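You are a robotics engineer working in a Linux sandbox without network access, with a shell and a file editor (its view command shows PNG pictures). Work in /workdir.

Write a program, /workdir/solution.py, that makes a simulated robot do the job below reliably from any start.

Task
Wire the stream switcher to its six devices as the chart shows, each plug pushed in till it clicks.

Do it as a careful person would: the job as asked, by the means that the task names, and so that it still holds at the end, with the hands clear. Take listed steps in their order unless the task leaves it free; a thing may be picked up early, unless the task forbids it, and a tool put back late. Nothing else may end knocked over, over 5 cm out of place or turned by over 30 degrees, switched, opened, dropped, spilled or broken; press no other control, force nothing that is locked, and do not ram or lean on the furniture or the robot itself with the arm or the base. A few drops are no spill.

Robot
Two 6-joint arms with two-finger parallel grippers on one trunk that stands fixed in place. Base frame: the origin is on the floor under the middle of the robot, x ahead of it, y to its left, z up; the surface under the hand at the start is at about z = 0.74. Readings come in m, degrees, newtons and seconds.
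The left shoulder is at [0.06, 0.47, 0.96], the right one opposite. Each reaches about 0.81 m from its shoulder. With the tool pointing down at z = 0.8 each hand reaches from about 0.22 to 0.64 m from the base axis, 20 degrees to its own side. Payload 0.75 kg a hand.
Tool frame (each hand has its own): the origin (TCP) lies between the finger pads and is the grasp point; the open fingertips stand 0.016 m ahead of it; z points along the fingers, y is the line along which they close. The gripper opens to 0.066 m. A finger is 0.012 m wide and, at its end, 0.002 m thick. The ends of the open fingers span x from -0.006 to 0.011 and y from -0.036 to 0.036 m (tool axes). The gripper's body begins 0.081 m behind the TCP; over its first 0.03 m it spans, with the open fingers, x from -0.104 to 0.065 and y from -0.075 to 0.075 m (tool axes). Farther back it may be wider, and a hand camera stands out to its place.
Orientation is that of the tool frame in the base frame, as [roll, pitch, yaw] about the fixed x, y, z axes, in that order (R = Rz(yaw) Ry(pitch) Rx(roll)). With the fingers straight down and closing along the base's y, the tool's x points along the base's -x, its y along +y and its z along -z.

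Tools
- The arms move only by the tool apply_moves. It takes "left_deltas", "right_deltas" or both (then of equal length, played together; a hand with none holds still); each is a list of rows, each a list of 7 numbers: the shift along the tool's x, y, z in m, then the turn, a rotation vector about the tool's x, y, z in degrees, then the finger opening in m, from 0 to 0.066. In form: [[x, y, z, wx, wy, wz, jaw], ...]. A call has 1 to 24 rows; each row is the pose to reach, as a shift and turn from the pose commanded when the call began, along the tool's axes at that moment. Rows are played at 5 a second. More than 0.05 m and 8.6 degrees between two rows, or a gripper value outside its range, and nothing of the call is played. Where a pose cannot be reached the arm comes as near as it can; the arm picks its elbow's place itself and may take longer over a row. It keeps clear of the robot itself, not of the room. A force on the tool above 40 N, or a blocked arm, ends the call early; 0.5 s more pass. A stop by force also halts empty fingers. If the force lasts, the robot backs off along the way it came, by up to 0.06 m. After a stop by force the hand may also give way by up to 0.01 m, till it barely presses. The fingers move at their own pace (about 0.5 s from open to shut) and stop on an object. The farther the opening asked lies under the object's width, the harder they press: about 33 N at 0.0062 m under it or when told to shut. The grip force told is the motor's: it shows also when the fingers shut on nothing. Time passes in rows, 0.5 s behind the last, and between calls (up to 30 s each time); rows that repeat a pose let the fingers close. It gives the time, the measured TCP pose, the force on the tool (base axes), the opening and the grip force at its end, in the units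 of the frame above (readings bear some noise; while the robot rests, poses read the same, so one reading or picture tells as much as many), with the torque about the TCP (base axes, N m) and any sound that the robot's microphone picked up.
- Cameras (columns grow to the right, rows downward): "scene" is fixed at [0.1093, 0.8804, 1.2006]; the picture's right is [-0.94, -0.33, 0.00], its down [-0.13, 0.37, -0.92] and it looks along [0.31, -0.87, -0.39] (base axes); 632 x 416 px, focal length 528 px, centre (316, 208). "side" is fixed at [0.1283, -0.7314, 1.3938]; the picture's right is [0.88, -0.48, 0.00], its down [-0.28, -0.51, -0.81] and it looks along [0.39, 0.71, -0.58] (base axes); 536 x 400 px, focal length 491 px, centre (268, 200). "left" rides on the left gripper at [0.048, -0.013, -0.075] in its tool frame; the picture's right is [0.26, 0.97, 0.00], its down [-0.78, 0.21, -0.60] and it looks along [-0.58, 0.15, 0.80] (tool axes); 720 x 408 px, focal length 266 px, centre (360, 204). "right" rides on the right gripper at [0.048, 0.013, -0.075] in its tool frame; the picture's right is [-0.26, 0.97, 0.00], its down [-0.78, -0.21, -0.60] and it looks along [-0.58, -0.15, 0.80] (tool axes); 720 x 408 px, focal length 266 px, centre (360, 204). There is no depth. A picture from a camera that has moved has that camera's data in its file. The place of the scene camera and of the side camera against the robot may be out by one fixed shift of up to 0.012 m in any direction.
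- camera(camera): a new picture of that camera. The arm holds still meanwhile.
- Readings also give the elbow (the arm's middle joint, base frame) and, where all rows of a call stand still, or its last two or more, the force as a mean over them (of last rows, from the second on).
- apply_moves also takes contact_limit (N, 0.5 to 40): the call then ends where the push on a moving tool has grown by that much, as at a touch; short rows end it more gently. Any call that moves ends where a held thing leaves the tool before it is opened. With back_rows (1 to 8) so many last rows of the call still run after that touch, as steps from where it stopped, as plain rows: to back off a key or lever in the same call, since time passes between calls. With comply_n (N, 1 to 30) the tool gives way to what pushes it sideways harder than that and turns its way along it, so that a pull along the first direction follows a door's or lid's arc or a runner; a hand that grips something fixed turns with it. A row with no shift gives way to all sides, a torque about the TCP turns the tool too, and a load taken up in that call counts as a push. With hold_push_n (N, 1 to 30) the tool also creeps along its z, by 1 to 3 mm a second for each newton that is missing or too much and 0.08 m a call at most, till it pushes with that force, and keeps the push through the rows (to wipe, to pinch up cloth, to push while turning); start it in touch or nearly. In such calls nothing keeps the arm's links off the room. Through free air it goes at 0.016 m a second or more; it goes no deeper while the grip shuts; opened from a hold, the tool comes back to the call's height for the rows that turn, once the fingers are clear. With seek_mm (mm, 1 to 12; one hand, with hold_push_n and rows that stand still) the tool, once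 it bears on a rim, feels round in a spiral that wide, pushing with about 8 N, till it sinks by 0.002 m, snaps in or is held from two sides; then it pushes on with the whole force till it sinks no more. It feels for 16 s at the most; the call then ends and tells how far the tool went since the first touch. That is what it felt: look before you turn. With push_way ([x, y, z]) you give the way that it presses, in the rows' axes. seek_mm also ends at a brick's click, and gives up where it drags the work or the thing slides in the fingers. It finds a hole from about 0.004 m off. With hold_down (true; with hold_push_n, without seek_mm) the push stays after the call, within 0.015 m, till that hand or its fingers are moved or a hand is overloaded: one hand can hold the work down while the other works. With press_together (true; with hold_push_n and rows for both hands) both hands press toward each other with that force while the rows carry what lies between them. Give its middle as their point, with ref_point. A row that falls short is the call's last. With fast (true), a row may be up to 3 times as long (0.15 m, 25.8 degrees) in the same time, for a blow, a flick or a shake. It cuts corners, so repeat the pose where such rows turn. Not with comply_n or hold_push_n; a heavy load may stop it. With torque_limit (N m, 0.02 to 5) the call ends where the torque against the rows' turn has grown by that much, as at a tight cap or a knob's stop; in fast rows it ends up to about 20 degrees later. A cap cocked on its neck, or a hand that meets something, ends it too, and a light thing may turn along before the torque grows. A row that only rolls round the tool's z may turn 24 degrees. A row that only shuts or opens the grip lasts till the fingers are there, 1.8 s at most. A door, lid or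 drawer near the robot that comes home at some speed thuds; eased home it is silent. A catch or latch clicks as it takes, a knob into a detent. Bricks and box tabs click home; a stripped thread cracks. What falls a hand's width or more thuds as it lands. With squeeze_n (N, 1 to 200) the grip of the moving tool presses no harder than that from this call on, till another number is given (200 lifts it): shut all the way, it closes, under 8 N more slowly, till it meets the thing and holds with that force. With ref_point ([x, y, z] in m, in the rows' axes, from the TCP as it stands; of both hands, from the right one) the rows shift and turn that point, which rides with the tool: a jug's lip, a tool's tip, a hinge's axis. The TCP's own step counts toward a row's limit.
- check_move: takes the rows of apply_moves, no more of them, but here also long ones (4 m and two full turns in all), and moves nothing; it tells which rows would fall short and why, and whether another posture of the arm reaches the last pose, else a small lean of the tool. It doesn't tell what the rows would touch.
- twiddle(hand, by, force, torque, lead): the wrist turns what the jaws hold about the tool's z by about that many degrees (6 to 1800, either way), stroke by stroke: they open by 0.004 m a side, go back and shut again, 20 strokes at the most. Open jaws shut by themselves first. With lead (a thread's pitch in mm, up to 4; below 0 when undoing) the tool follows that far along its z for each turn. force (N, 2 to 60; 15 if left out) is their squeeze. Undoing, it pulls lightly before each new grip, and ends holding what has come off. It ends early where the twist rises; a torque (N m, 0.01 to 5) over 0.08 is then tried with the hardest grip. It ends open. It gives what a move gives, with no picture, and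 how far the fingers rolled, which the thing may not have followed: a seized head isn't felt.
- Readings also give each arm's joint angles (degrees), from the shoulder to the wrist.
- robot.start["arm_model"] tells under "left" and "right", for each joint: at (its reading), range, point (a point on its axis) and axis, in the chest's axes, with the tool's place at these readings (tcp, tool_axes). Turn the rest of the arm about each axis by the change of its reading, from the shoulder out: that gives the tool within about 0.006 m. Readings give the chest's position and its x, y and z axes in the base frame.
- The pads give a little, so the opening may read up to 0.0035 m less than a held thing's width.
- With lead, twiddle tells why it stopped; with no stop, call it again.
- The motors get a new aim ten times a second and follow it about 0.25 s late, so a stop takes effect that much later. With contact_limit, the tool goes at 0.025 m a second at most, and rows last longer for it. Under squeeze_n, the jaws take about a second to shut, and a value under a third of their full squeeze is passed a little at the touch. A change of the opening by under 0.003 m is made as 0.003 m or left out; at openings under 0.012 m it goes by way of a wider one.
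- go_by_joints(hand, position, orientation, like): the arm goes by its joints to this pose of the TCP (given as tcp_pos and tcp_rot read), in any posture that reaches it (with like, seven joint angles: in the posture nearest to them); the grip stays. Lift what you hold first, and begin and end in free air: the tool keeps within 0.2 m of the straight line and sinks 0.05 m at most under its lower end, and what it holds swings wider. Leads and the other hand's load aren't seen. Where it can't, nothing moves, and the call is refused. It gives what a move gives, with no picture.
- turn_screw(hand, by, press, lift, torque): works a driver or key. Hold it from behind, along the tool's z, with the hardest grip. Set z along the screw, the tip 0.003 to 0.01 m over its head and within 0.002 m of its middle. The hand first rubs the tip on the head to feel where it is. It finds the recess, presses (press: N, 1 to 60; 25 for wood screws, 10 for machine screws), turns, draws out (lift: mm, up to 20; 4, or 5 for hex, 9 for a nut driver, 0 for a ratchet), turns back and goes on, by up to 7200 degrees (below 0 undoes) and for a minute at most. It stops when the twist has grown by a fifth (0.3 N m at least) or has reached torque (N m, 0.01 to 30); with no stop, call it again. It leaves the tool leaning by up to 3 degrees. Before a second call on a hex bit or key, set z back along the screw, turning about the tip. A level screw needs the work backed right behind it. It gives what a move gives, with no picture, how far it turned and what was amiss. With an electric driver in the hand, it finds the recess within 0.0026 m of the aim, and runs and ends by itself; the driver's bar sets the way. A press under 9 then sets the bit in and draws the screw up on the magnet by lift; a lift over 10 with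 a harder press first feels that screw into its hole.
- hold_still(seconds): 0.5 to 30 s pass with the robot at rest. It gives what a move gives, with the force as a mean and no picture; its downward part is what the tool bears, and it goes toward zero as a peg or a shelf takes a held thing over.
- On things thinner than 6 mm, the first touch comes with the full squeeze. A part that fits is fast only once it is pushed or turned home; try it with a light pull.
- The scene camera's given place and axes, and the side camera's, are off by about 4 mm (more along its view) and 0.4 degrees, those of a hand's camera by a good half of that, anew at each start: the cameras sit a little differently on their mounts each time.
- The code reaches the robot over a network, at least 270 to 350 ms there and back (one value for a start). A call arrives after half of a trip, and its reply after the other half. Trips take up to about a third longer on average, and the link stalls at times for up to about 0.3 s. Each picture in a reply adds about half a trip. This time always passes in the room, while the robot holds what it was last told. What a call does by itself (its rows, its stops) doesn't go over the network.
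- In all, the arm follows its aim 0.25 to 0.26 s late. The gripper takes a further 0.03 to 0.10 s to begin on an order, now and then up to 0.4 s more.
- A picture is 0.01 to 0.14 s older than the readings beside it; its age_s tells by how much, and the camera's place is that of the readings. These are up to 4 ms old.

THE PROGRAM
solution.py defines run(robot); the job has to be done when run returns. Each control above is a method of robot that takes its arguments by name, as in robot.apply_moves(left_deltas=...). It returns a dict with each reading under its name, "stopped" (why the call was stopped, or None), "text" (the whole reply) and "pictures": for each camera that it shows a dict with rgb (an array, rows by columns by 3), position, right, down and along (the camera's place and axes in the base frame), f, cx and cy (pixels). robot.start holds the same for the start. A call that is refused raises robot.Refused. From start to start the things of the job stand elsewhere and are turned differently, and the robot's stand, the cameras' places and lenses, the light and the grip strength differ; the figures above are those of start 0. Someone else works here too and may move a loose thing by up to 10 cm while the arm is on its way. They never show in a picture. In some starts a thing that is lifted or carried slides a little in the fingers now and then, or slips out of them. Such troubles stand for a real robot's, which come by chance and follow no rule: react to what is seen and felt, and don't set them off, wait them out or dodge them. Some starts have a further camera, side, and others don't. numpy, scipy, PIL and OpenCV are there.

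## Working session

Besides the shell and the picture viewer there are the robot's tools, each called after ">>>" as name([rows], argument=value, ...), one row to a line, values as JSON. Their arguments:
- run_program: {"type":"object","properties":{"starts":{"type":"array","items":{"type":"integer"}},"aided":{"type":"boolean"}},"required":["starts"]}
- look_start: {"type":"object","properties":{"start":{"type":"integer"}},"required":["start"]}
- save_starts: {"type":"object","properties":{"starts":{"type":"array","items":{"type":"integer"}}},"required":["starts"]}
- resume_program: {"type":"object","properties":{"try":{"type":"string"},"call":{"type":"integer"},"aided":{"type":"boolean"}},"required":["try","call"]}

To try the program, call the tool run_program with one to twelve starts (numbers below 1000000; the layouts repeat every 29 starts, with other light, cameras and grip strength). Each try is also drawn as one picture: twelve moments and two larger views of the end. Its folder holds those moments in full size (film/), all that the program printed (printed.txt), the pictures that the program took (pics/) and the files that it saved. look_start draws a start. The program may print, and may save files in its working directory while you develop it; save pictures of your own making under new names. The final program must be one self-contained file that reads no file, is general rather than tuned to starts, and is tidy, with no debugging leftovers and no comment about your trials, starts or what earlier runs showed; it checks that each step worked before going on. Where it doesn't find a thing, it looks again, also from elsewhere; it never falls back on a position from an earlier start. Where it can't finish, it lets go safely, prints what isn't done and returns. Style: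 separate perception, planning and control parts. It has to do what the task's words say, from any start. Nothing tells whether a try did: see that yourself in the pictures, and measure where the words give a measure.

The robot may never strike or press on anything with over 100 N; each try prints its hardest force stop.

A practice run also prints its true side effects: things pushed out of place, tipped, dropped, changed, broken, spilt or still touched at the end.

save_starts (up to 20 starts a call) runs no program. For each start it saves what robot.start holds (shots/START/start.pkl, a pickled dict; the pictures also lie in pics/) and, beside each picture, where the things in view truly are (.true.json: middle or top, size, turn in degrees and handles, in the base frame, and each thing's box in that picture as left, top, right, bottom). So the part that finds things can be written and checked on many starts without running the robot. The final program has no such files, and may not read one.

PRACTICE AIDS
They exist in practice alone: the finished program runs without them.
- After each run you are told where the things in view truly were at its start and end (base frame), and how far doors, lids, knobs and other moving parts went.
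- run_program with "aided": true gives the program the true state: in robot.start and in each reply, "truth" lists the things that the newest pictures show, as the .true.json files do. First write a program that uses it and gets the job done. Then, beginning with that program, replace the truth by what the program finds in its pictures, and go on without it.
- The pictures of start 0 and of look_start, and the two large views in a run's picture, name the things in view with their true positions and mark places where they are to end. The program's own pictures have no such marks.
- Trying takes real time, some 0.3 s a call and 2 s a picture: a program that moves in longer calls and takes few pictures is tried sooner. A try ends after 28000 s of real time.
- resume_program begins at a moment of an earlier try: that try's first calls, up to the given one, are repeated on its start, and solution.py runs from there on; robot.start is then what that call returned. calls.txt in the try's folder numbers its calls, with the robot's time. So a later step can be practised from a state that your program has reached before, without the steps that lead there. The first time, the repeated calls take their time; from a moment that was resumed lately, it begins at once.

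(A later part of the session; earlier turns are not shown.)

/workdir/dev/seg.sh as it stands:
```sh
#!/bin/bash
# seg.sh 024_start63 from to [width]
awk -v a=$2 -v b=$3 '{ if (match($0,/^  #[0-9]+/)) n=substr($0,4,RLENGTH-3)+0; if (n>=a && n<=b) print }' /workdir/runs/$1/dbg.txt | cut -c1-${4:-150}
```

>>> run_program(starts=[1185,1214,1243,1180,1161,1160,1168,1171,1172,1174,1175,1183])

```text
start 1185: the program ran to its end; ended at 1460 s after 985 calls; force stops 4, the hardest at 40 N; side effects: none; picture: runs/027_start1185/film.png
truly, at the start (base frame, m): yellow lead middle [0.317, 0.286, 0.744]; yellow plug middle [0.415, 0.365, 0.746], turned -65.0 degrees; yellow plug middle [0.444, 0.302, 0.747], turned -70.0 degrees; red lead middle [0.3, 0.095, 0.743]; red plug middle [0.419, 0.132, 0.746], turned -89.0 degrees; red plug middle [0.42, 0.062, 0.746], turned -89.0 degrees; purple lead middle [0.322, 0.503, 0.743]; purple plug middle [0.455, 0.516, 0.747], turned -99.0 degrees; purple plug middle [0.444, 0.447, 0.747], turned -99.0 degrees; white lead middle [0.334, 0.223, 0.744]; white plug middle [0.451, 0.252, 0.746], turned -90.0 degrees; white plug middle [0.455, 0.183, 0.746], turned -93.0 degrees; blue lead middle [0.31, -0.155, 0.743]; blue plug middle [0.437, -0.145, 0.746], turned -101.0 degrees; blue plug middle [0.423, -0.213, 0.746], turned -101.0 degrees; green lead middle [0.307, -0.049, 0.743]
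truly, at the end (base frame, m): yellow lead middle [0.443, 0.392, 0.75]; yellow plug middle [0.549, 0.535, 0.764], turned -89.0 degrees; yellow plug middle [0.534, 0.247, 0.764], turned -91.0 degrees; red lead middle [0.426, 0.317, 0.752]; red plug middle [0.542, 0.429, 0.764], turned -87.0 degrees; red plug middle [0.532, 0.206, 0.763], turned -93.0 degrees; purple lead middle [0.424, 0.252, 0.751]; purple plug middle [0.558, 0.33, 0.764], turned -90.0 degrees; purple plug middle [0.542, 0.163, 0.764], turned -90.0 degrees; white lead middle [0.429, 0.05, 0.752]; white plug middle [0.532, 0.121, 0.763], turned -90.0 degrees; white plug middle [0.547, -0.064, 0.764], turned -93.0 degrees; blue lead middle [0.436, -0.059, 0.753]; blue plug middle [0.535, 0.078, 0.764], turned -90.0 degrees; blue plug middle [0.549, -0.176, 0.764], turned -90.0 degrees; green lead middle [0.441, -0.089, 0.756]

start 1214: the program ran to its end; ended at 1384 s after 956 calls; force stops 0; side effects: none; picture: runs/027_start1214/film.png
truly, at the start (base frame, m): yellow lead middle [0.317, 0.286, 0.744]; yellow plug middle [0.415, 0.365, 0.746], turned -65.0 degrees; yellow plug middle [0.444, 0.302, 0.747], turned -70.0 degrees; red lead middle [0.3, 0.095, 0.743]; red plug middle [0.419, 0.132, 0.746], turned -89.0 degrees; red plug middle [0.42, 0.062, 0.746], turned -89.0 degrees; purple lead middle [0.322, 0.503, 0.743]; purple plug middle [0.455, 0.516, 0.747], turned -99.0 degrees; purple plug middle [0.444, 0.447, 0.747], turned -99.0 degrees; white lead middle [0.334, 0.223, 0.744]; white plug middle [0.451, 0.252, 0.746], turned -90.0 degrees; white plug middle [0.455, 0.183, 0.746], turned -93.0 degrees; blue lead middle [0.31, -0.155, 0.743]; blue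 plug middle [0.437, -0.145, 0.746], turned -101.0 degrees; blue plug middle [0.423, -0.213, 0.746], turned -101.0 degrees; green lead middle [0.307, -0.049, 0.743]
truly, at the end (base frame, m): yellow lead middle [0.443, 0.395, 0.751]; yellow plug middle [0.549, 0.535, 0.764], turned -90.0 degrees; yellow plug middle [0.534, 0.247, 0.764], turned -92.0 degrees; red lead middle [0.427, 0.32, 0.75]; red plug middle [0.542, 0.429, 0.763], turned -89.0 degrees; red plug middle [0.532, 0.205, 0.764], turned -91.0 degrees; purple lead middle [0.428, 0.261, 0.75]; purple plug middle [0.558, 0.33, 0.764], turned -90.0 degrees; purple plug middle [0.543, 0.162, 0.764], turned -90.0 degrees; white lead middle [0.428, 0.046, 0.752]; white plug middle [0.532, 0.12, 0.763], turned -90.0 degrees; white plug middle [0.547, -0.064, 0.764], turned -93.0 degrees; blue lead middle [0.437, -0.06, 0.754]; blue plug middle [0.535, 0.078, 0.764], turned -90.0 degrees; blue plug middle [0.549, -0.175, 0.764], turned -90.0 degrees; green lead middle [0.439, -0.086, 0.756]

start 1243: the program ran to its end; ended at 1651 s after 1110 calls; force stops 0; side effects: none; picture: runs/027_start1243/film.png
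truly, at the start (base frame, m): yellow lead middle [0.317, 0.286, 0.744]; yellow plug middle [0.415, 0.365, 0.746], turned -65.0 degrees; yellow plug middle [0.444, 0.302, 0.747], turned -70.0 degrees; red lead middle [0.3, 0.095, 0.743]; red plug middle [0.419, 0.132, 0.746], turned -89.0 degrees; red plug middle [0.42, 0.062, 0.746], turned -89.0 degrees; purple lead middle [0.322, 0.503, 0.743]; purple plug middle [0.455, 0.516, 0.747], turned -99.0 degrees; purple plug middle [0.444, 0.447, 0.747], turned -99.0 degrees; white lead middle [0.334, 0.223, 0.744]; white plug middle [0.451, 0.252, 0.746], turned -90.0 degrees; white plug middle [0.455, 0.183, 0.746], turned -93.0 degrees; blue lead middle [0.31, -0.155, 0.743]; blue plug middle [0.437, -0.145, 0.746], turned -101.0 degrees; blue plug middle [0.423, -0.213, 0.746], turned -101.0 degrees; green lead middle [0.307, -0.049, 0.743]
truly, at the end (base frame, m): yellow lead middle [0.443, 0.392, 0.75]; yellow plug middle [0.549, 0.535, 0.763], turned -89.0 degrees; yellow plug middle [0.534, 0.247, 0.764], turned -92.0 degrees; red lead middle [0.435, 0.321, 0.764]; red plug middle [0.532, 0.205, 0.764], turned -93.0 degrees; red plug middle [0.542, 0.43, 0.763], turned -90.0 degrees; purple lead middle [0.424, 0.251, 0.751]; purple plug middle [0.558, 0.33, 0.764], turned -90.0 degrees; purple plug middle [0.543, 0.162, 0.764], turned -90.0 degrees; white lead middle [0.407, 0.046, 0.75]; white plug middle [0.532, 0.12, 0.764], turned -89.0 degrees; white plug middle [0.513, -0.048, 0.764], turned -103.0 degrees; blue lead middle [0.443, -0.069, 0.753]; blue plug middle [0.535, 0.078, 0.764], turned -90.0 degrees; blue plug middle [0.549, -0.175, 0.764], turned -90.0 degrees; green lead middle [0.444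, -0.112, 0.754]

start 1180: the program ran to its end; ended at 1288 s after 863 calls; force stops 0; side effects: none; picture: runs/027_start1180/film.png
truly, at the start (base frame, m): yellow lead middle [0.31, 0.13, 0.743]; yellow plug middle [0.399, 0.219, 0.746], turned -60.0 degrees; yellow plug middle [0.434, 0.158, 0.746], turned -61.0 degrees; red lead middle [0.266, -0.098, 0.743]; red plug middle [0.366, -0.023, 0.746], turned -69.0 degrees; red plug middle [0.391, -0.089, 0.746], turned -69.0 degrees; purple lead middle [0.32, 0.397, 0.743]; purple plug middle [0.455, 0.396, 0.747], turned -105.0 degrees; purple plug middle [0.436, 0.328, 0.747], turned -105.0 degrees; white lead middle [0.287, 0.014, 0.743]; white plug middle [0.381, 0.091, 0.746], turned -64.0 degrees; white plug middle [0.412, 0.033, 0.746], turned -69.0 degrees; blue lead middle [0.298, -0.275, 0.744]; blue plug middle [0.42, -0.311, 0.746], turned -123.0 degrees; blue plug middle [0.382, -0.37, 0.746], turned -123.0 degrees; green lead middle [0.261, -0.214, 0.743]
truly, at the end (base frame, m): yellow lead middle [0.394, 0.241, 0.75]; yellow plug middle [0.499, 0.384, 0.764], turned -89.0 degrees; yellow plug middle [0.484, 0.095, 0.764], turned -91.0 degrees; red lead middle [0.379, 0.16, 0.752]; red plug middle [0.492, 0.281, 0.764], turned -90.0 degrees; red plug middle [0.482, 0.053, 0.764], turned -90.0 degrees; purple lead middle [0.374, 0.099, 0.751]; purple plug middle [0.508, 0.18, 0.764], turned -90.0 degrees; purple plug middle [0.493, 0.011, 0.764], turned -90.0 degrees; white lead middle [0.375, -0.116, 0.752]; white plug middle [0.482, -0.031, 0.764], turned -90.0 degrees; white plug middle [0.497, -0.211, 0.764], turned -92.0 degrees; blue lead middle [0.413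, -0.2, 0.758]; blue plug middle [0.485, -0.074, 0.764], turned 91.0 degrees; blue plug middle [0.499, -0.324, 0.764], turned 89.0 degrees; green lead middle [0.395, -0.269, 0.751]

start 1161: the program ran to its end; ended at 1502 s after 991 calls; force stops 0; side effects: none; picture: runs/027_start1161/film.png
truly, at the start (base frame, m): yellow lead middle [0.319, 0.2, 0.744]; yellow plug middle [0.438, 0.203, 0.746], turned -106.0 degrees; yellow plug middle [0.433, 0.133, 0.746], turned -107.0 degrees; red lead middle [0.359, -0.12, 0.743]; red plug middle [0.477, -0.08, 0.746], turned -88.0 degrees; red plug middle [0.48, -0.15, 0.746], turned -88.0 degrees; purple lead middle [0.311, 0.301, 0.745]; purple plug middle [0.443, 0.341, 0.747], turned -88.0 degrees; purple plug middle [0.437, 0.271, 0.747], turned -85.0 degrees; white lead middle [0.348, 0.064, 0.743]; white plug middle [0.472, 0.076, 0.746], turned -101.0 degrees; white plug middle [0.459, 0.007, 0.746], turned -101.0 degrees; blue lead middle [0.375, -0.453, 0.743]; blue plug middle [0.48, -0.383, 0.746], turned -72.0 degrees; blue plug middle [0.502, -0.45, 0.746], turned -72.0 degrees; green lead middle [0.362, -0.299, 0.743]
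truly, at the end (base frame, m): yellow lead middle [0.446, 0.19, 0.752]; yellow plug middle [0.549, 0.339, 0.763], turned -88.0 degrees; yellow plug middle [0.534, 0.04, 0.764], turned -90.0 degrees; red lead middle [0.428, 0.104, 0.751]; red plug middle [0.541, 0.227, 0.764], turned -83.0 degrees; red plug middle [0.532, -0.002, 0.764], turned -92.0 degrees; purple lead middle [0.424, 0.046, 0.751]; purple plug middle [0.557, 0.13, 0.764], turned -91.0 degrees; purple plug middle [0.543, -0.045, 0.764], turned -90.0 degrees; white lead middle [0.44, -0.162, 0.753]; white plug middle [0.532, -0.087, 0.763], turned -90.0 degrees; white plug middle [0.547, -0.265, 0.763], turned -90.0 degrees; blue lead middle [0.433, -0.255, 0.75]; blue plug middle [0.535, -0.129, 0.764], turned -89.0 degrees; blue plug middle [0.549, -0.374, 0.764], turned -91.0 degrees; green lead middle [0.444, -0.324, 0.75]

start 1160: the program ran to its end; ended at 1310 s after 941 calls; force stops 0; side effects: none; picture: runs/027_start1160/film.png
truly, at the start (base frame, m): yellow lead middle [0.346, 0.283, 0.744]; yellow plug middle [0.47, 0.308, 0.746], turned -94.0 degrees; yellow plug middle [0.465, 0.238, 0.746], turned -94.0 degrees; red lead middle [0.343, -0.02, 0.743]; red plug middle [0.464, 0.012, 0.746], turned -92.0 degrees; red plug middle [0.462, -0.058, 0.746], turned -92.0 degrees; purple lead middle [0.334, 0.357, 0.744]; purple plug middle [0.452, 0.421, 0.747], turned -76.0 degrees; purple plug middle [0.469, 0.353, 0.747], turned -77.0 degrees; white lead middle [0.319, 0.136, 0.743]; white plug middle [0.437, 0.177, 0.746], turned -87.0 degrees; white plug middle [0.441, 0.107, 0.746], turned -87.0 degrees; blue lead middle [0.36, -0.312, 0.743];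 blue plug middle [0.485, -0.29, 0.746], turned -96.0 degrees; blue plug middle [0.477, -0.36, 0.746], turned -96.0 degrees; green lead middle [0.388, -0.141, 0.743]
truly, at the end (base frame, m): yellow lead middle [0.445, 0.293, 0.75]; yellow plug middle [0.549, 0.437, 0.764], turned -90.0 degrees; yellow plug middle [0.534, 0.146, 0.764], turned -91.0 degrees; red lead middle [0.427, 0.216, 0.752]; red plug middle [0.541, 0.329, 0.764], turned -89.0 degrees; red plug middle [0.532, 0.104, 0.764], turned -91.0 degrees; purple lead middle [0.424, 0.152, 0.751]; purple plug middle [0.557, 0.235, 0.764], turned -90.0 degrees; purple plug middle [0.543, 0.061, 0.764], turned -90.0 degrees; white lead middle [0.425, -0.078, 0.751]; white plug middle [0.532, 0.019, 0.764], turned -88.0 degrees; white plug middle [0.547, -0.165, 0.764], turned -90.0 degrees; blue lead middle [0.435, -0.155, 0.752]; blue plug middle [0.535, -0.023, 0.764], turned -89.0 degrees; blue plug middle [0.549, -0.275, 0.764], turned -91.0 degrees; green lead middle [0.446, -0.22, 0.752]

start 1168: the program ran to its end; ended at 1324 s after 873 calls; force stops 0; side effects: none; picture: runs/027_start1168/film.png
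truly, at the start (base frame, m): yellow lead middle [0.354, 0.261, 0.744]; yellow plug middle [0.475, 0.296, 0.746], turned -89.0 degrees; yellow plug middle [0.476, 0.227, 0.747], turned -90.0 degrees; red lead middle [0.364, 0.023, 0.743]; red plug middle [0.487, 0.008, 0.746], turned -113.0 degrees; red plug middle [0.46, -0.056, 0.746], turned -113.0 degrees; purple lead middle [0.312, 0.445, 0.743]; purple plug middle [0.446, 0.434, 0.747], turned -110.0 degrees; purple plug middle [0.423, 0.368, 0.747], turned -110.0 degrees; white lead middle [0.357, 0.192, 0.744]; white plug middle [0.478, 0.167, 0.746], turned -118.0 degrees; white plug middle [0.446, 0.105, 0.746], turned -118.0 degrees; blue lead middle [0.351, -0.242, 0.743]; blue plug middle [0.482, -0.253, 0.746], turned -122.0 degrees; blue plug middle [0.445, -0.313, 0.746], turned -122.0 degrees; green lead middle [0.258, -0.162, 0.742]
truly, at the end (base frame, m): yellow lead middle [0.445, 0.292, 0.75]; yellow plug middle [0.549, 0.436, 0.763], turned -89.0 degrees; yellow plug middle [0.534, 0.145, 0.764], turned -90.0 degrees; red lead middle [0.427, 0.214, 0.752]; red plug middle [0.542, 0.329, 0.763], turned -89.0 degrees; red plug middle [0.532, 0.104, 0.764], turned -91.0 degrees; purple lead middle [0.424, 0.151, 0.751]; purple plug middle [0.558, 0.231, 0.764], turned -90.0 degrees; purple plug middle [0.543, 0.061, 0.764], turned -90.0 degrees; white lead middle [0.425, -0.077, 0.75]; white plug middle [0.532, 0.018, 0.764], turned -89.0 degrees; white plug middle [0.547, -0.165, 0.764], turned -91.0 degrees; blue lead middle [0.436, -0.16, 0.752]; blue plug middle [0.535, -0.023, 0.764], turned -90.0 degrees; blue plug middle [0.55, -0.275, 0.764], turned -91.0 degrees; green lead middle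 [0.443, -0.216, 0.751]

start 1171: the program ran to its end; ended at 1312 s after 915 calls; force stops 0; side effects: none; picture: runs/027_start1171/film.png
truly, at the start (base frame, m): yellow lead middle [0.322, 0.321, 0.743]; yellow plug middle [0.438, 0.357, 0.746], turned -88.0 degrees; yellow plug middle [0.448, 0.291, 0.746], turned -92.0 degrees; red lead middle [0.35, 0.061, 0.743]; red plug middle [0.475, 0.062, 0.746], turned -106.0 degrees; red plug middle [0.456, -0.005, 0.746], turned -106.0 degrees; purple lead middle [0.282, 0.459, 0.743]; purple plug middle [0.435, 0.485, 0.747], turned -86.0 degrees; purple plug middle [0.386, 0.405, 0.747], turned -94.0 degrees; white lead middle [0.35, 0.214, 0.743]; white plug middle [0.475, 0.226, 0.746], turned -100.0 degrees; white plug middle [0.46, 0.158, 0.746], turned -101.0 degrees; blue lead middle [0.276, -0.191, 0.744]; blue plug middle [0.403, -0.203, 0.746], turned -112.0 degrees; blue plug middle [0.377, -0.268, 0.746], turned -112.0 degrees; green lead middle [0.317, -0.112, 0.744]
truly, at the end (base frame, m): yellow lead middle [0.442, 0.353, 0.751]; yellow plug middle [0.549, 0.495, 0.763], turned -88.0 degrees; yellow plug middle [0.534, 0.209, 0.764], turned -91.0 degrees; red lead middle [0.426, 0.274, 0.752]; red plug middle [0.542, 0.379, 0.764], turned -89.0 degrees; red plug middle [0.532, 0.167, 0.764], turned -91.0 degrees; purple lead middle [0.424, 0.205, 0.75]; purple plug middle [0.558, 0.28, 0.764], turned -90.0 degrees; purple plug middle [0.543, 0.124, 0.764], turned -90.0 degrees; white lead middle [0.426, -0.019, 0.75]; white plug middle [0.532, 0.082, 0.764], turned -89.0 degrees; white plug middle [0.547, -0.114, 0.764], turned -93.0 degrees; blue lead middle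 [0.437, -0.096, 0.752]; blue plug middle [0.535, 0.04, 0.764], turned -89.0 degrees; blue plug middle [0.549, -0.224, 0.764], turned -91.0 degrees; green lead middle [0.447, -0.159, 0.752]

start 1172: the program ran to its end; ended at 1227 s after 818 calls; force stops 0; side effects: none; picture: runs/027_start1172/film.png
truly, at the start (base frame, m): yellow lead middle [0.312, 0.308, 0.743]; yellow plug middle [0.443, 0.302, 0.746], turned -101.0 degrees; yellow plug middle [0.412, 0.243, 0.746], turned -110.0 degrees; red lead middle [0.3, -0.027, 0.744]; red plug middle [0.421, 0.029, 0.746], turned -78.0 degrees; red plug middle [0.414, -0.045, 0.746], turned -77.0 degrees; purple lead middle [0.3, 0.453, 0.743]; purple plug middle [0.445, 0.432, 0.747], turned -105.0 degrees; purple plug middle [0.397, 0.383, 0.747], turned -106.0 degrees; white lead middle [0.369, 0.168, 0.743]; white plug middle [0.493, 0.158, 0.746], turned -111.0 degrees; white plug middle [0.468, 0.093, 0.746], turned -111.0 degrees; blue lead middle [0.357, -0.284, 0.743]; blue plug middle [0.48, -0.313, 0.746], turned -119.0 degrees; blue plug middle [0.446, -0.374, 0.746], turned -119.0 degrees; green lead middle [0.33, -0.112, 0.744]
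truly, at the end (base frame, m): yellow lead middle [0.445, 0.293, 0.751]; yellow plug middle [0.549, 0.44, 0.764], turned -89.0 degrees; yellow plug middle [0.534, 0.146, 0.764], turned -91.0 degrees; red lead middle [0.427, 0.217, 0.752]; red plug middle [0.542, 0.329, 0.764], turned -88.0 degrees; red plug middle [0.532, 0.104, 0.763], turned -91.0 degrees; purple lead middle [0.425, 0.149, 0.75]; purple plug middle [0.558, 0.231, 0.764], turned -90.0 degrees; purple plug middle [0.543, 0.061, 0.764], turned -90.0 degrees; white lead middle [0.425, -0.076, 0.75]; white plug middle [0.532, 0.019, 0.764], turned -89.0 degrees; white plug middle [0.547, -0.165, 0.764], turned -91.0 degrees; blue lead middle [0.435, -0.152, 0.753]; blue plug middle [0.535, -0.023, 0.764], turned -90.0 degrees; blue plug middle [0.549, -0.275, 0.764], turned -91.0 degrees; green lead middle [0.461, -0.208, 0.759]

start 1174: the program ran to its end; ended at 1283 s after 887 calls; force stops 1, the hardest at 40 N; side effects: none; picture: runs/027_start1174/film.png
truly, at the start (base frame, m): yellow lead middle [0.385, 0.126, 0.743]; yellow plug middle [0.503, 0.172, 0.746], turned -85.0 degrees; yellow plug middle [0.509, 0.103, 0.746], turned -85.0 degrees; red lead middle [0.313, -0.054, 0.744]; red plug middle [0.428, -0.083, 0.746], turned -119.0 degrees; red plug middle [0.405, -0.143, 0.746], turned -121.0 degrees; purple lead middle [0.36, 0.342, 0.743]; purple plug middle [0.494, 0.351, 0.747], turned -101.0 degrees; purple plug middle [0.48, 0.283, 0.747], turned -101.0 degrees; white lead middle [0.33, 0.027, 0.744]; white plug middle [0.458, 0.052, 0.746], turned -92.0 degrees; white plug middle [0.44, -0.018, 0.746], turned -93.0 degrees; blue lead middle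 [0.266, -0.384, 0.742]; blue plug middle [0.393, -0.376, 0.746], turned -102.0 degrees; blue plug middle [0.378, -0.444, 0.746], turned -102.0 degrees; green lead middle [0.306, -0.282, 0.743]
truly, at the end (base frame, m): yellow lead middle [0.443, 0.191, 0.75]; yellow plug middle [0.549, 0.334, 0.764], turned -88.0 degrees; yellow plug middle [0.534, 0.046, 0.764], turned -91.0 degrees; red lead middle [0.429, 0.109, 0.752]; red plug middle [0.542, 0.23, 0.764], turned -90.0 degrees; red plug middle [0.532, 0.003, 0.764], turned -91.0 degrees; purple lead middle [0.424, 0.051, 0.751]; purple plug middle [0.557, 0.13, 0.764], turned -90.0 degrees; purple plug middle [0.543, -0.039, 0.764], turned -90.0 degrees; white lead middle [0.425, -0.173, 0.75]; white plug middle [0.532, -0.081, 0.764], turned -90.0 degrees; white plug middle [0.547, -0.264, 0.764], turned -92.0 degrees; blue lead middle [0.44, -0.264, 0.753]; blue plug middle [0.535, -0.123, 0.764], turned -89.0 degrees; blue plug middle [0.55, -0.375, 0.764], turned -90.0 degrees; green lead middle [0.444, -0.311, 0.754]

start 1175: the program ran to its end; ended at 1333 s after 911 calls; force stops 0; side effects: none; picture: runs/027_start1175/film.png
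truly, at the start (base frame, m): yellow lead middle [0.332, 0.247, 0.743]; yellow plug middle [0.454, 0.278, 0.746], turned -92.0 degrees; yellow plug middle [0.452, 0.208, 0.746], turned -92.0 degrees; red lead middle [0.318, -0.056, 0.744]; red plug middle [0.42, 0.026, 0.746], turned -61.0 degrees; red plug middle [0.438, -0.051, 0.747], turned -67.0 degrees; purple lead middle [0.359, 0.398, 0.743]; purple plug middle [0.494, 0.402, 0.747], turned -103.0 degrees; purple plug middle [0.477, 0.334, 0.747], turned -103.0 degrees; white lead middle [0.328, 0.1, 0.743]; white plug middle [0.442, 0.151, 0.746], turned -82.0 degrees; white plug middle [0.452, 0.082, 0.746], turned -82.0 degrees; blue lead middle [0.309, -0.258, 0.743]; blue plug middle [0.43, -0.286, 0.746], turned -117.0 degrees; blue plug middle [0.404, -0.344, 0.746], turned -119.0 degrees; green lead middle [0.331, -0.127, 0.744]
truly, at the end (base frame, m): yellow lead middle [0.439, 0.297, 0.75]; yellow plug middle [0.549, 0.434, 0.763], turned -87.0 degrees; yellow plug middle [0.534, 0.159, 0.764], turned -91.0 degrees; red lead middle [0.426, 0.222, 0.753]; red plug middle [0.542, 0.329, 0.764], turned -89.0 degrees; red plug middle [0.532, 0.117, 0.764], turned -91.0 degrees; purple lead middle [0.423, 0.159, 0.751]; purple plug middle [0.558, 0.23, 0.764], turned -90.0 degrees; purple plug middle [0.543, 0.074, 0.764], turned -90.0 degrees; white lead middle [0.426, -0.065, 0.75]; white plug middle [0.532, 0.032, 0.764], turned -89.0 degrees; white plug middle [0.547, -0.165, 0.764], turned -90.0 degrees; blue lead middle [0.436, -0.142, 0.752]; blue plug middle [0.535, -0.01, 0.764], turned -89.0 degrees; blue plug middle [0.548, -0.272, 0.764], turned -92.0 degrees; green lead middle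 [0.448, -0.209, 0.755]

start 1183: the program ran to its end; ended at 1292 s after 886 calls; force stops 2, the hardest at 50 N; side effects: none; picture: runs/027_start1183/film.png
truly, at the start (base frame, m): yellow lead middle [0.276, 0.179, 0.743]; yellow plug middle [0.359, 0.274, 0.746], turned -57.0 degrees; yellow plug middle [0.398, 0.216, 0.746], turned -57.0 degrees; red lead middle [0.268, -0.069, 0.744]; red plug middle [0.372, 0.001, 0.746], turned -72.0 degrees; red plug middle [0.391, -0.061, 0.746], turned -71.0 degrees; purple lead middle [0.301, 0.5, 0.743]; purple plug middle [0.428, 0.456, 0.747], turned -124.0 degrees; purple plug middle [0.389, 0.398, 0.747], turned -124.0 degrees; white lead middle [0.255, 0.102, 0.745]; white plug middle [0.372, 0.143, 0.747], turned -89.0 degrees; white plug middle [0.377, 0.072, 0.746], turned -86.0 degrees; blue lead middle [0.285, -0.339, 0.743]; blue plug middle [0.385, -0.26, 0.746], turned -68.0 degrees; blue plug middle [0.411, -0.325, 0.746], turned -68.0 degrees; green lead middle [0.294, -0.145, 0.744]
truly, at the end (base frame, m): yellow lead middle [0.392, 0.294, 0.75]; yellow plug middle [0.499, 0.435, 0.763], turned -90.0 degrees; yellow plug middle [0.484, 0.151, 0.764], turned -92.0 degrees; red lead middle [0.376, 0.22, 0.753]; red plug middle [0.492, 0.329, 0.765], turned -88.0 degrees; red plug middle [0.482, 0.109, 0.764], turned -92.0 degrees; purple lead middle [0.374, 0.153, 0.751]; purple plug middle [0.508, 0.231, 0.764], turned -90.0 degrees; purple plug middle [0.493, 0.066, 0.764], turned -90.0 degrees; white lead middle [0.376, -0.078, 0.75]; white plug middle [0.482, 0.024, 0.764], turned -89.0 degrees; white plug middle [0.497, -0.165, 0.763], turned -91.0 degrees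; blue lead middle [0.391, -0.164, 0.751]; blue plug middle [0.485, -0.018, 0.764], turned -89.0 degrees; blue plug middle [0.5, -0.275, 0.764], turned -91.0 degrees; green lead middle [0.4, -0.208, 0.753]
```

```bash
cd /workdir && cp old/final_026.py solution.py; cat dev/ev.sh; for r in runs/027_*; do echo $r clicks $(grep -c -E "snap|click" $r/dbg.txt) pops $(grep -c "pop" $r/dbg.txt) thud $(grep -c "thud" $r/dbg.txt) setb $(grep -c '^!!' $r/dbg.txt) printed $(wc -c < $r/printed.txt); done; dev/ev.sh 027 1243 1185 | cut -c1-170
```

```text
#!/bin/bash
# ev.sh run start... : one-line story of each try
run=$1; shift
for k in "$@"; do r=/workdir/runs/${run}_start$k; echo "--- $k"; grep -E '^== |^!!|pop|STOP' $r/dbg.txt | sed -E 's/ z7[0-9]+ s[0-9.]+//; s/lean[0-9]+ back[0-9]+ gap[0-9]+ pull//; s/^  #([0-9]+).*pop.*/POP\1/; s/^  #([0-9]+).*STOP.*/STOP\1/; s/== #//; s/!! #/!/' | cut -c1-90 | tr '\n' ';'; echo; done
runs/027_start1160 clicks 12 pops 0 thud 0 setb 7 printed 0
runs/027_start1161 clicks 12 pops 0 thud 0 setb 5 printed 0
runs/027_start1168 clicks 12 pops 0 thud 0 setb 2 printed 0
runs/027_start1171 clicks 12 pops 0 thud 0 setb 2 printed 0
runs/027_start1172 clicks 12 pops 0 thud 0 setb 4 printed 0
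runs/027_start1174 clicks 12 pops 0 thud 0 setb 7 printed 0
runs/027_start1175 clicks 12 pops 0 thud 0 setb 3 printed 0
runs/027_start1180 clicks 12 pops 0 thud 0 setb 6 printed 0
runs/027_start1183 clicks 11 pops 0 thud 0 setb 5 printed 0
runs/027_start1185 clicks 12 pops 0 thud 0 setb 7 printed 0
runs/027_start1214 clicks 12 pops 0 thud 0 setb 13 printed 0
runs/027_start1243 clicks 13 pops 1 thud 0 setb 9 printed 0
--- 1243
!91 hooks [('yellow', 'white')];91 spot y(457,305,21) l 0 y(506,214,0);110 spot w(472,257,1) l 0 w(493,296,0);130 spot y(506,214,-2) l 0 y(490,252,0);148 spot w(495,296,2
--- 1185
!84 hooks [('yellow', 'white')];84 spot y(457,306,21) l 0 y(506,215,0);102 spot w(472,258,1) l 0 w(494,297,0);122 spot y(505,214,-3) l 0 y(490,253,0);140 spot w(495,296,2
```

```bash
cd /workdir && dev/ev.sh 027 1243 1185 1214 1183 | fold -w 220
```

```text
--- 1243
!91 hooks [('yellow', 'white')];91 spot y(457,305,21) l 0 y(506,214,0);110 spot w(472,257,1) l 0 w(493,296,0);130 spot y(506,214,-2) l 0 y(490,252,0);148 spot w(495,296,2) l 0 w(509,214,0);!166 unhooked y(429,377,31) y(4
92,255,7) w(510,211,-7) w(475,186,-6);168 spot b(446,-212,-15) r 0 b(499,-196,0);188 switcher g(454,-33,-9) l 0 ;243 power g(445,-108,-30) r 0 ;325 spot r(443,67,1) l 0 r(482,34,0);343 spot r(442,139,9) l 0 r(508,76,0);3
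63 spot w(476,186,-6) l 0 w(416,-13,0);383 monitor w(422,-16,-13) r 0 ;433 switcher w(438,166,55) l 0 ;478 switcher p(450,451,-8) l 0 ;530 mic p(437,454,66) l 0 ;574 switcher y(492,255,7) l 0 ;612 router y(430,379,35) l 
0 ;!694 search red False;694 switcher r(538,96,11) l 0 ;!746 search red True;746 drag r(430,13,40) r 0 r(335,13,0);POP759;!791 search white True;!838 search red False;!838 uncover red;838 drag r(425,11,-35) l 0 r(312,76,
-15);!851 search red True;851 camera r(410,6,-47) l 0 ;888 switcher w(530,101,30) l 0 ;937 speaker b(498,-196,-1) r 0 ;!956 the socket cannot be made out;964 speaker b(498,-171,6) r 0 ;1006 spot b(493,-118,-0) r 0 b(439,
30,0);1026 switcher b(451,61,49) l 0 ;
--- 1185
!84 hooks [('yellow', 'white')];84 spot y(457,306,21) l 0 y(506,215,0);102 spot w(472,258,1) l 0 w(494,297,0);122 spot y(505,214,-3) l 0 y(490,253,0);140 spot w(495,296,2) l 0 w(510,215,0);!158 unhooked y(430,379,30) y(4
94,256,7) w(510,214,-6) w(477,188,2);160 spot b(447,-211,-13) r 0 b(500,-201,0);180 switcher g(455,-31,-9) l 0 ;234 power g(446,-106,-29) r 0 ;295 spot r(443,67,1) l 0 r(482,35,0);314 spot r(442,140,9) l 0 r(508,76,0);33
4 spot w(476,187,2) l 0 w(417,-13,0);354 monitor w(422,-16,-12) r 0 ;402 switcher w(437,165,55) l 0 ;447 switcher p(450,452,-8) l 0 ;497 mic p(436,459,67) l 0 ;544 switcher y(494,255,6) l 0 ;585 router y(430,380,35) l 0 
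;!641 search red True;641 drag r(467,84,0) l 0 r(375,59,7);654 camera r(464,86,18) l 0 ;691 switcher r(470,78,-77) l 0 ;730 speaker b(501,-201,-1) r 0 ;772 spot b(475,-119,11) r 0 b(451,41,0);792 switcher b(443,56,62) l 
0 ;STOP833;!833 stopped in row 5 (left hand): the force on the tool passed its limit at 40 N (the rea;STOP861;!861 stopped in row 4 (left hand): the force on the tool passed its limit at 40 N (the rea;STOP884;!884 stoppe
d in row 4 (left hand): the force on the tool passed its limit at 40 N (the rea;STOP912;!912 stopped in row 4 (left hand): the force on the tool passed its limit at 40 N (the rea;
--- 1214
!76 hooks [('yellow', 'white')];76 spot y(457,306,20) l 0 y(506,214,0);94 spot w(472,258,1) l 0 w(494,297,0);115 spot y(507,211,-4) l 0 y(491,252,0);STOP125;!125 stopped in row 5 (left hand): the held thing left the tool
; the commanded pose is now;130 spot y(504,219,-3) l 0 y(490,252,0);148 spot w(495,297,2) l 0 w(510,215,0);!167 unhooked y(429,379,31) y(494,254,7) w(512,212,-8) w(477,186,-5);170 spot b(445,-210,-11) r 0 b(500,-195,0);1
88 switcher g(455,-31,-8) l 0 ;242 power g(446,-108,-29) r 0 ;309 spot r(443,67,1) l 0 r(482,34,0);328 spot r(443,139,9) l 0 r(508,76,0);348 spot w(477,185,-5) l 0 w(417,-13,0);369 monitor w(421,-18,-13) r 0 ;413 switche
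r w(437,165,54) l 0 ;458 switcher p(450,452,-8) l 0 ;512 mic p(432,451,64) l 0 ;560 switcher y(494,253,6) l 0 ;599 router y(430,379,35) l 0 ;!641 search red True;641 camera r(523,87,13) l 0 ;678 switcher r(474,77,-79) l 
0 ;!689 out of reach;!695 out of reach;!696 out of reach;700 switcher r(480,146,-60) l 0 ;!714 something is in the fingers' way;718 switcher r(505,170,-41) l 24 ;!728 lies over;!730 lies over;!732 lies over;!732 another 
lead is caught between the fingers;739 drag r(415,255,-41) l 0 r(384,287,-23);752 switcher r(421,251,-53) l 0 ;788 speaker b(499,-195,-0) r 0 ;831 spot b(483,-119,7) r 0 b(451,41,0);851 switcher b(434,60,68) l 0 ;!865 th
e plug cannot be pushed home with this grip;873 switcher b(509,119,41) l 26 ;
--- 1183
!70 hooks [('green', 'red')];70 spot g(431,-126,-6) r 0 g(473,-37,0);90 spot r(410,-59,17) r 0 r(462,-110,0);110 spot g(472,-38,8) r 0 g(444,-66,0);128 spot r(463,-107,5) r 0 r(458,-29,0);!146 unhooked g(445,-65,-0) g(43
4,-198,-20) r(455,-25,19) r(392,5,20);146 spot r(455,-25,19) r 0 r(476,-96,0);168 spot r(392,6,23) l 0 r(458,-31,0);188 monitor w(397,70,5) r 0 ;240 switcher w(380,110,70) l 0 ;285 spot y(414,222,33) l 0 y(447,174,0);303
 switcher p(398,391,-42) l 0 ;354 mic p(391,333,52) l 0 ;400 switcher y(446,179,12) l 0 ;441 router y(377,281,37) l 0 ;497 camera r(460,-31,2) l 0 ;STOP544;!544 stopped in row 6 (left hand): the force on the tool passed 
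its limit at 43 N (the rea;!546 left in [17.3 -0.2  3. ][ 0.  -0.5  0.9];552 camera r(515,326,2) l 0 ;STOP577;!577 stopped in row 12 (left hand): the force on the tool passed its limit at 50 N (the re;588 switcher r(408,
-47,-82) l 0 ;641 spot b(424,-323,21) r 0 b(389,-332,-20);661 speaker b(391,-330,-11) r 0 ;706 switcher b(452,-232,1) r 0 ;748 switcher g(434,9,28) r 0 ;795 power g(433,-199,-21) r 0 ;
```

```bash
cd /workdir && dev/seg.sh 027_start1183 525 590 190; grep -E "^\?\?" runs/027_start1183/dbg.txt | cut -c1-120
```

```text
  #525 t761 la [489.7 325.9 778.1] F[-19.6, 2.8, 6.2] w18.9  
    push ff6 [ 2.9 -0.8 -0. ][-0.1  0.2  0.3] u[0.8 0.1]
  #526 t762 la [492.  325.9 778.2] F[-14.0, 2.2, 4.1] w18.9  
    push ff8 [ 5.3 -1.   0.2][-0.1 -0.1 -0. ] u[ 3.1 -0. ]
  #527 t764 lh [492.3 325.9 778.2] F[-13.1, 1.5, 3.8] w18.9  
  look 528 {'cam': 1.0} [515.6 326.2  -0.7] held [-9.6 -0.7 23.1][ 179.2  -30.3 -178. ] s0.67 b1.04 eng
   entered True [ 5.7 -0.8 -0. ][-0.2 -0.1 -0. ] u[0. 0.]
  #529 t766 la [493.1 326.  778.2] F[-11.8, 3.9, 8.7] w18.9  
    push ff0 [ 6.5 -0.6  0.1][ 0.1  0.1 -0. ] u[0.8 0.2]
  #530 t768 la [493.3 326.  778.2] F[-11.6, 3.1, 9.3] w18.9  
    push ff0 [ 6.7 -0.6  0.1][0.2 0.1 0. ] u[1.  0.3]
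  #531 t769 la [494.2 325.9 778. ] F[-14.7, 3.4, 9.9] w18.9  
    push ff2 [ 7.6 -0.6 -0.2][0.2 0.1 0.2] u[1.9 0.3]
  #532 t771 la [494.2 325.8 778. ] F[-15.2, 4.7, 9.5] w18.9  
    push ff2 [ 7.5 -0.6 -0.2][0.1 0.2 0.3] u[1.9 0.2]
  #533 t772 la [494.2 325.8 777.9] F[-17.7, 3.1, 7.3] w18.9  
    push ff4 [ 7.6 -0.7 -0.3][0.2 0.3 0.1] u[1.9 0.1]
  #534 t774 la [494.4 325.8 777.9] F[-17.7, 1.9, 10.4] w18.9  
    push ff6 [ 7.8 -0.7 -0.3][0.2 0.2 0.1] u[2.1 0.1]
  #535 t775 la [494.4 325.7 777.8] F[-18.8, 1.0, 9.9] w18.9  
    push ff8 [ 7.8 -0.9 -0.4][ 0.3  0.3 -0.1] u[ 2.1 -0.1]
  #536 t777 la [494.5 325.8 777.8] F[-21.9, 2.9, 7.6] w18.9  
    push ff10 [ 7.8 -0.8 -0.5][ 0.1  0.4 -0. ] u[2.2 0. ]
  #537 t778 la [494.6 325.7 777.8] F[-24.9, 4.2, 9.9] w18.9  
    push ff12 [ 7.9 -0.9 -0.4][ 0.1  0.3 -0. ] u[ 2.3 -0.1]
  #538 t780 la [494.9 325.8 777.9] F[-25.5, 3.4, 7.5] w18.9  
    push ff14 [ 8.2 -0.7 -0.3][0.1 0.3 0.2] u[2.6 0.1]
  #539 t781 la [495.6 325.9 778.4] F[-27.6, 4.0, 7.0] w19.1  
    push ff16 [ 9.  -0.6  0.3][ 0.1 -0.   0.2] u[3.3 0.2]
  #540 t786 la [503.9 326.3 781. ] F[-13.6, 0.4, -1.4] w18.9  
    push ff18 [17.5 -0.5  3.3][-0.3 -0.7 -0.5] u[11.8  0.3] rock
  #541 t787 lh [503.8 326.3 781. ] F[-13.9, -0.4, -1.0] w18.9  
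  look 542 {'cam': 1.0} [515.4 326.4  -0.5] held [-9.6 -0.7 23.1][ 179.2  -30.4 -178. ] s0.15 b1.06 eng
  #543 t789 la [504.1 326.1 780.6] F[-33.4, 6.0, 6.4] w18.9  
    push ff18 [17.7 -0.8  2.6][-0.1 -0.1 -0.5] u[ 0.2 -0. ]
  #544 t791 la [503.4 326.1 780.9] F[-3.7, 2.0, 2.2] w18.9 STOP 6 (left hand): the force on the tool passed its limit at 43 N (the readings are from after the stop); the commanded 
!! #544 stopped in row 6 (left hand): the force on the tool passed its limit at 43 N (the readings
  #545 t792 lh [503.3 326.1 780.8] F[-3.5, 1.6, 4.4] w18.9  
  look 546 {'cam': 1.0} [515.1 326.4  -0.4] held [-9.6 -0.7 23.1][ 179.2  -30.4 -178. ] s0.17 b0.91 eng
!! #546 left in [17.3 -0.2  3. ][ 0.  -0.5  0.9]
  #547 t795 la [503.1 326.2 780.6] F[-1.6, 0.3, 0.3] w31.0  
  #548 t797 la [485.5 326.3 810.3] F[6.7, -2.4, -5.7] w31.0  
  #549 t798 la [448.4 323.7 894.5] F[6.2, -3.0, -2.3] w66.0  
  #550 t800 lg [377.1 328.  903.6] F[-7.3, 2.1, -1.1] w66.0  
  #551 t802 la [431.  326.3 854.1] F[1.3, -0.2, 3.0] w66.0  
  look 552 {'swi': 0.99, 'cam': 1.0, 'mic': 1.0}  
??  #552 cam r [-0.2 -0.1 -0. ][-0.2  0.5  3. ] s0.96 seen1.00 
== #552 camera r(515,326,2) z763 s0.96 l lean25 back18 gap5 pull0 
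  #553 t804 la [478.  325.9 834. ] F[-6.2, 2.2, 2.3] w34.1  
  look 554 {'cam': 1.0, 'mic': 1.0, 'rou': 1.0}  
    sight [514.7 326.5 763.2][-0.8  1.2  2.4] s0.96 seen1.00 b0.45 from [515.  326.5 763. ][-0.1  0.5  2.5]
  #555 t806 la [488.  325.  795.9] F[-6.0, 2.6, 2.2] w29.9  
  look 556 {'cam': 1.0, 'mic': 0.99}  
    sight [513.9 326.3 763.9][-0.7  1.8  2.2] s0.99 seen1.00 b0.38 from [514.7 326.5 763.2][-0.8  1.2  2.4]
  #557 t808 la [496.3 324.7 777.6] F[-6.1, 1.9, 2.9] w29.9  
  #558 t809 la [496.4 325.3 777.4] F[-8.4, 2.7, 4.7] w18.9  
  look 559 {'cam': 1.0, 'mic': 0.97}  
    grasped [-9.3 -0.5 18.6][-179.9  -26.9 -179.9] s1.00 b0.20 sd0.5 from [-9.8  0.1 19.5][ 179.8  -27.2 -180. ]
  #560 t811 lh [496.3 325.6 777.1] F[-8.2, 1.9, 3.8] w18.9  
  look 561 {'cam': 1.0} [515.4 326.5  -0.4] held [-9.3 -0.5 18.6][-179.9  -26.9 -179.9] s1.00 b0.22 eng
  #562 t813 la [496.9 326.3 776.3] F[-10.1, 0.9, 12.3] w18.9  
    push ff0 [ 7.1 -0.7  0.7][0.6 0.5 0.1] u[ 0.8 -0.3]
  #563 t814 la [496.9 326.4 776.2] F[-8.3, 0.4, 10.2] w18.9  
    push ff0 [ 7.2 -0.6  0.6][ 0.6  0.4 -0. ] u[ 0.8 -0.2]
  #564 t816 la [497.  326.4 776.1] F[-11.6, 1.9, 9.8] w18.9  
    push ff2 [ 7.2 -0.6  0.6][0.4 0.4 0.1] u[ 0.9 -0.2]
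  #565 t817 la [496.9 326.3 776.1] F[-14.0, 0.8, 9.0] w18.9  
    push ff4 [ 7.2 -0.7  0.6][0.4 0.3 0. ] u[ 0.9 -0.3]
  #566 t819 la [496.9 326.3 776. ] F[-15.5, 2.1, 11.2] w18.9  
    push ff6 [ 7.2 -0.7  0.5][0.4 0.2 0. ] u[ 0.9 -0.4]
  #567 t820 la [496.9 326.2 775.9] F[-16.0, 1.5, 10.4] w18.9  
    push ff8 [ 7.2 -0.7  0.4][0.3 0.1 0.2] u[ 0.9 -0.3]
  #568 t822 la [496.9 326.3 775.9] F[-20.3, 2.4, 6.4] w18.9  
    push ff10 [ 7.2 -0.8  0.3][0.  0.3 0.1] u[ 0.9 -0.4]
  #569 t823 la [497.  326.4 775.8] F[-20.7, 1.4, 6.4] w18.9  
    push ff12 [ 7.4 -0.7  0.4][-0.1  0.   0.2] u[ 1.1 -0.3]
  #570 t825 la [497.2 326.4 775.9] F[-23.9, 3.8, 7.5] w18.9  
    push ff14 [ 7.4 -0.7  0.4][-0.2  0.2  0.1] u[ 1.2 -0.3]
  #571 t826 la [497.5 326.4 776. ] F[-25.1, 2.2, 4.5] w18.9  
    push ff16 [ 7.8 -0.8  0.5][-0.4  0.2  0.2] u[ 1.5 -0.4]
  #572 t831 la [504.2 326.5 777.6] F[-19.7, 4.1, -0.6] w18.9  
    push ff18 [14.7 -0.9  2.6][-1.  -0.8 -0.4] u[ 8.4 -0.5] rock
  #573 t832 lh [504.2 326.4 777.6] F[-19.4, 3.1, -1.0] w18.9  
  look 574 {'cam': 1.0} [515.1 326.6  -0.5] held [-9.3 -0.5 18.6][-179.9  -26.9 -179.9] s0.20 b0.51 eng
  #575 t834 la [504.6 326.2 777.4] F[-32.6, 6.3, 1.2] w18.9  
    push ff18 [15.2 -1.1  2.1][-0.7 -0.1 -0. ] u[0.2 0. ]
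  #576 t839 la [505.  326.3 777.4] F[-30.8, 5.4, 6.6] w18.9  
    push ff18 [15.7 -1.1  2. ][-0.9 -0.2 -0. ] u[0.7 0.1] rock
  #577 t842 la [505.2 326.7 778.3] F[-1.3, 1.0, 2.4] w18.9 STOP 12 (left hand): the force on the tool passed its limit at 50 N (the readings are from after the stop); the commande 
!! #577 stopped in row 12 (left hand): the force on the tool passed its limit at 50 N (the reading
  #578 t844 lh [505.2 326.6 778.3] F[-2.5, 0.8, 3.5] w18.9  
  look 579 {'cam': 0.98} [515.  326.5  -0.5] held [-9.3 -0.5 18.6][-179.9  -26.9 -179.9] s0.17 b0.31 eng
  #580 t846 la [505.  325.5 778.3] F[-0.9, -0.5, 2.0] w31.0  
  #581 t847 la [490.6 326.8 809.8] F[7.0, -2.9, -5.3] w31.0  
  #582 t849 la [451.9 326.1 893.2] F[6.7, -2.9, -2.1] w66.0  
  #583 t850 lg [376.4 328.2 898.7] F[-2.5, -0.6, -4.4] w66.0  
  #584 t852 la [433.6 325.6 855. ] F[1.4, 1.3, 3.8] w66.0  
  look 585 {'swi': 0.99, 'cam': 1.0, 'mic': 1.0}  
??  #585 cam r [ 0.3 -0.2 -0.2][-1.   1.   2.3] s0.96 seen1.00 
  map r(468,-97,7) b(398,-257,24) b(422,-320,28) g(445,-65,-0) g(432,-199,-24) | red bg
  #586 t854 lg [297.1 333.7 970.3] F[1.2, 0.7, -4.2] w66.0  
  #587 t856 rg [ 379.4 -104.6  900.4] F[-7.3, -10.0, -0.5] w66.0  
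  look 588 {'swi': 1.0, 'mon': 1.0}  
  map r(408,-47,-82)* b(398,-258,22)* b(423,-321,25)* g(432,-199,-22)* g(433,11,30)* | red bg
== #588 switcher r(408,-47,-82) z747 s0.98 l lean31 back18 gap4 pull0 
  #589 t860 rg [ 299.9 -328.9  975.5] F[6.3, 5.3, 2.0] w66.0  
  #590 t863 lg [354.9 -26.5 898.8] F[-10.3, 16.0, -2.6] w66.0  
??  #552 cam r [-0.2 -0.1 -0. ][-0.2  0.5  3. ] s0.96 seen1.00 
??  #585 cam r [ 0.3 -0.2 -0.2][-1.   1.   2.3] s0.96 seen1.00 
??  #848 pow g [-0.9  0.4  0. ][ 1.3  0.2 -2.7] s0.98 seen1.00 
??  #851 spe b [-0.3  0.3 -0. ][0.4 0.2 0.1] s1.00 seen1.00 
??  #854 mon w [-0.8  0.1  0. ][ 0.4  0.1 -1.1] s1.00 seen1.00 
??  #857 swi g [-0.  -0.1 -0. ][0.7 0.3 0.8] s0.98 seen1.00 
??  #860 swi b [-0.4  0.1 -0. ][0.5 0.2 1.3] s1.00 seen1.00 
??  #863 swi w [-0.4  0.2  0.1][0.3 0.1 0.9] s1.00 seen1.00 
??  #867 swi p [ 0.   0.6 -0.1][-1.2  0.5  0.5] s0.98 seen1.00 
??  #870 swi r [-0.6  0.5  0. ][-0.2  0.2 -0.8] s0.97 seen1.00 
??  #873 swi y [-0.5  0.6 -0.1][-0.4  0.4 -1. ] s1.00 seen1.00 
??  #876 mic p [-0.   0.5 -0.1][-0.8  0.3  0.9] s1.00 seen1.00 
??  #879 cam r [-0.1 -0.1 -0.2][-0.2  0.8  2.9] s0.96 seen1.00 
??  #882 rou y [-0.8 -0.1 -0. ][-0.3  0.1  0.8] s1.00 seen1.00 
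```

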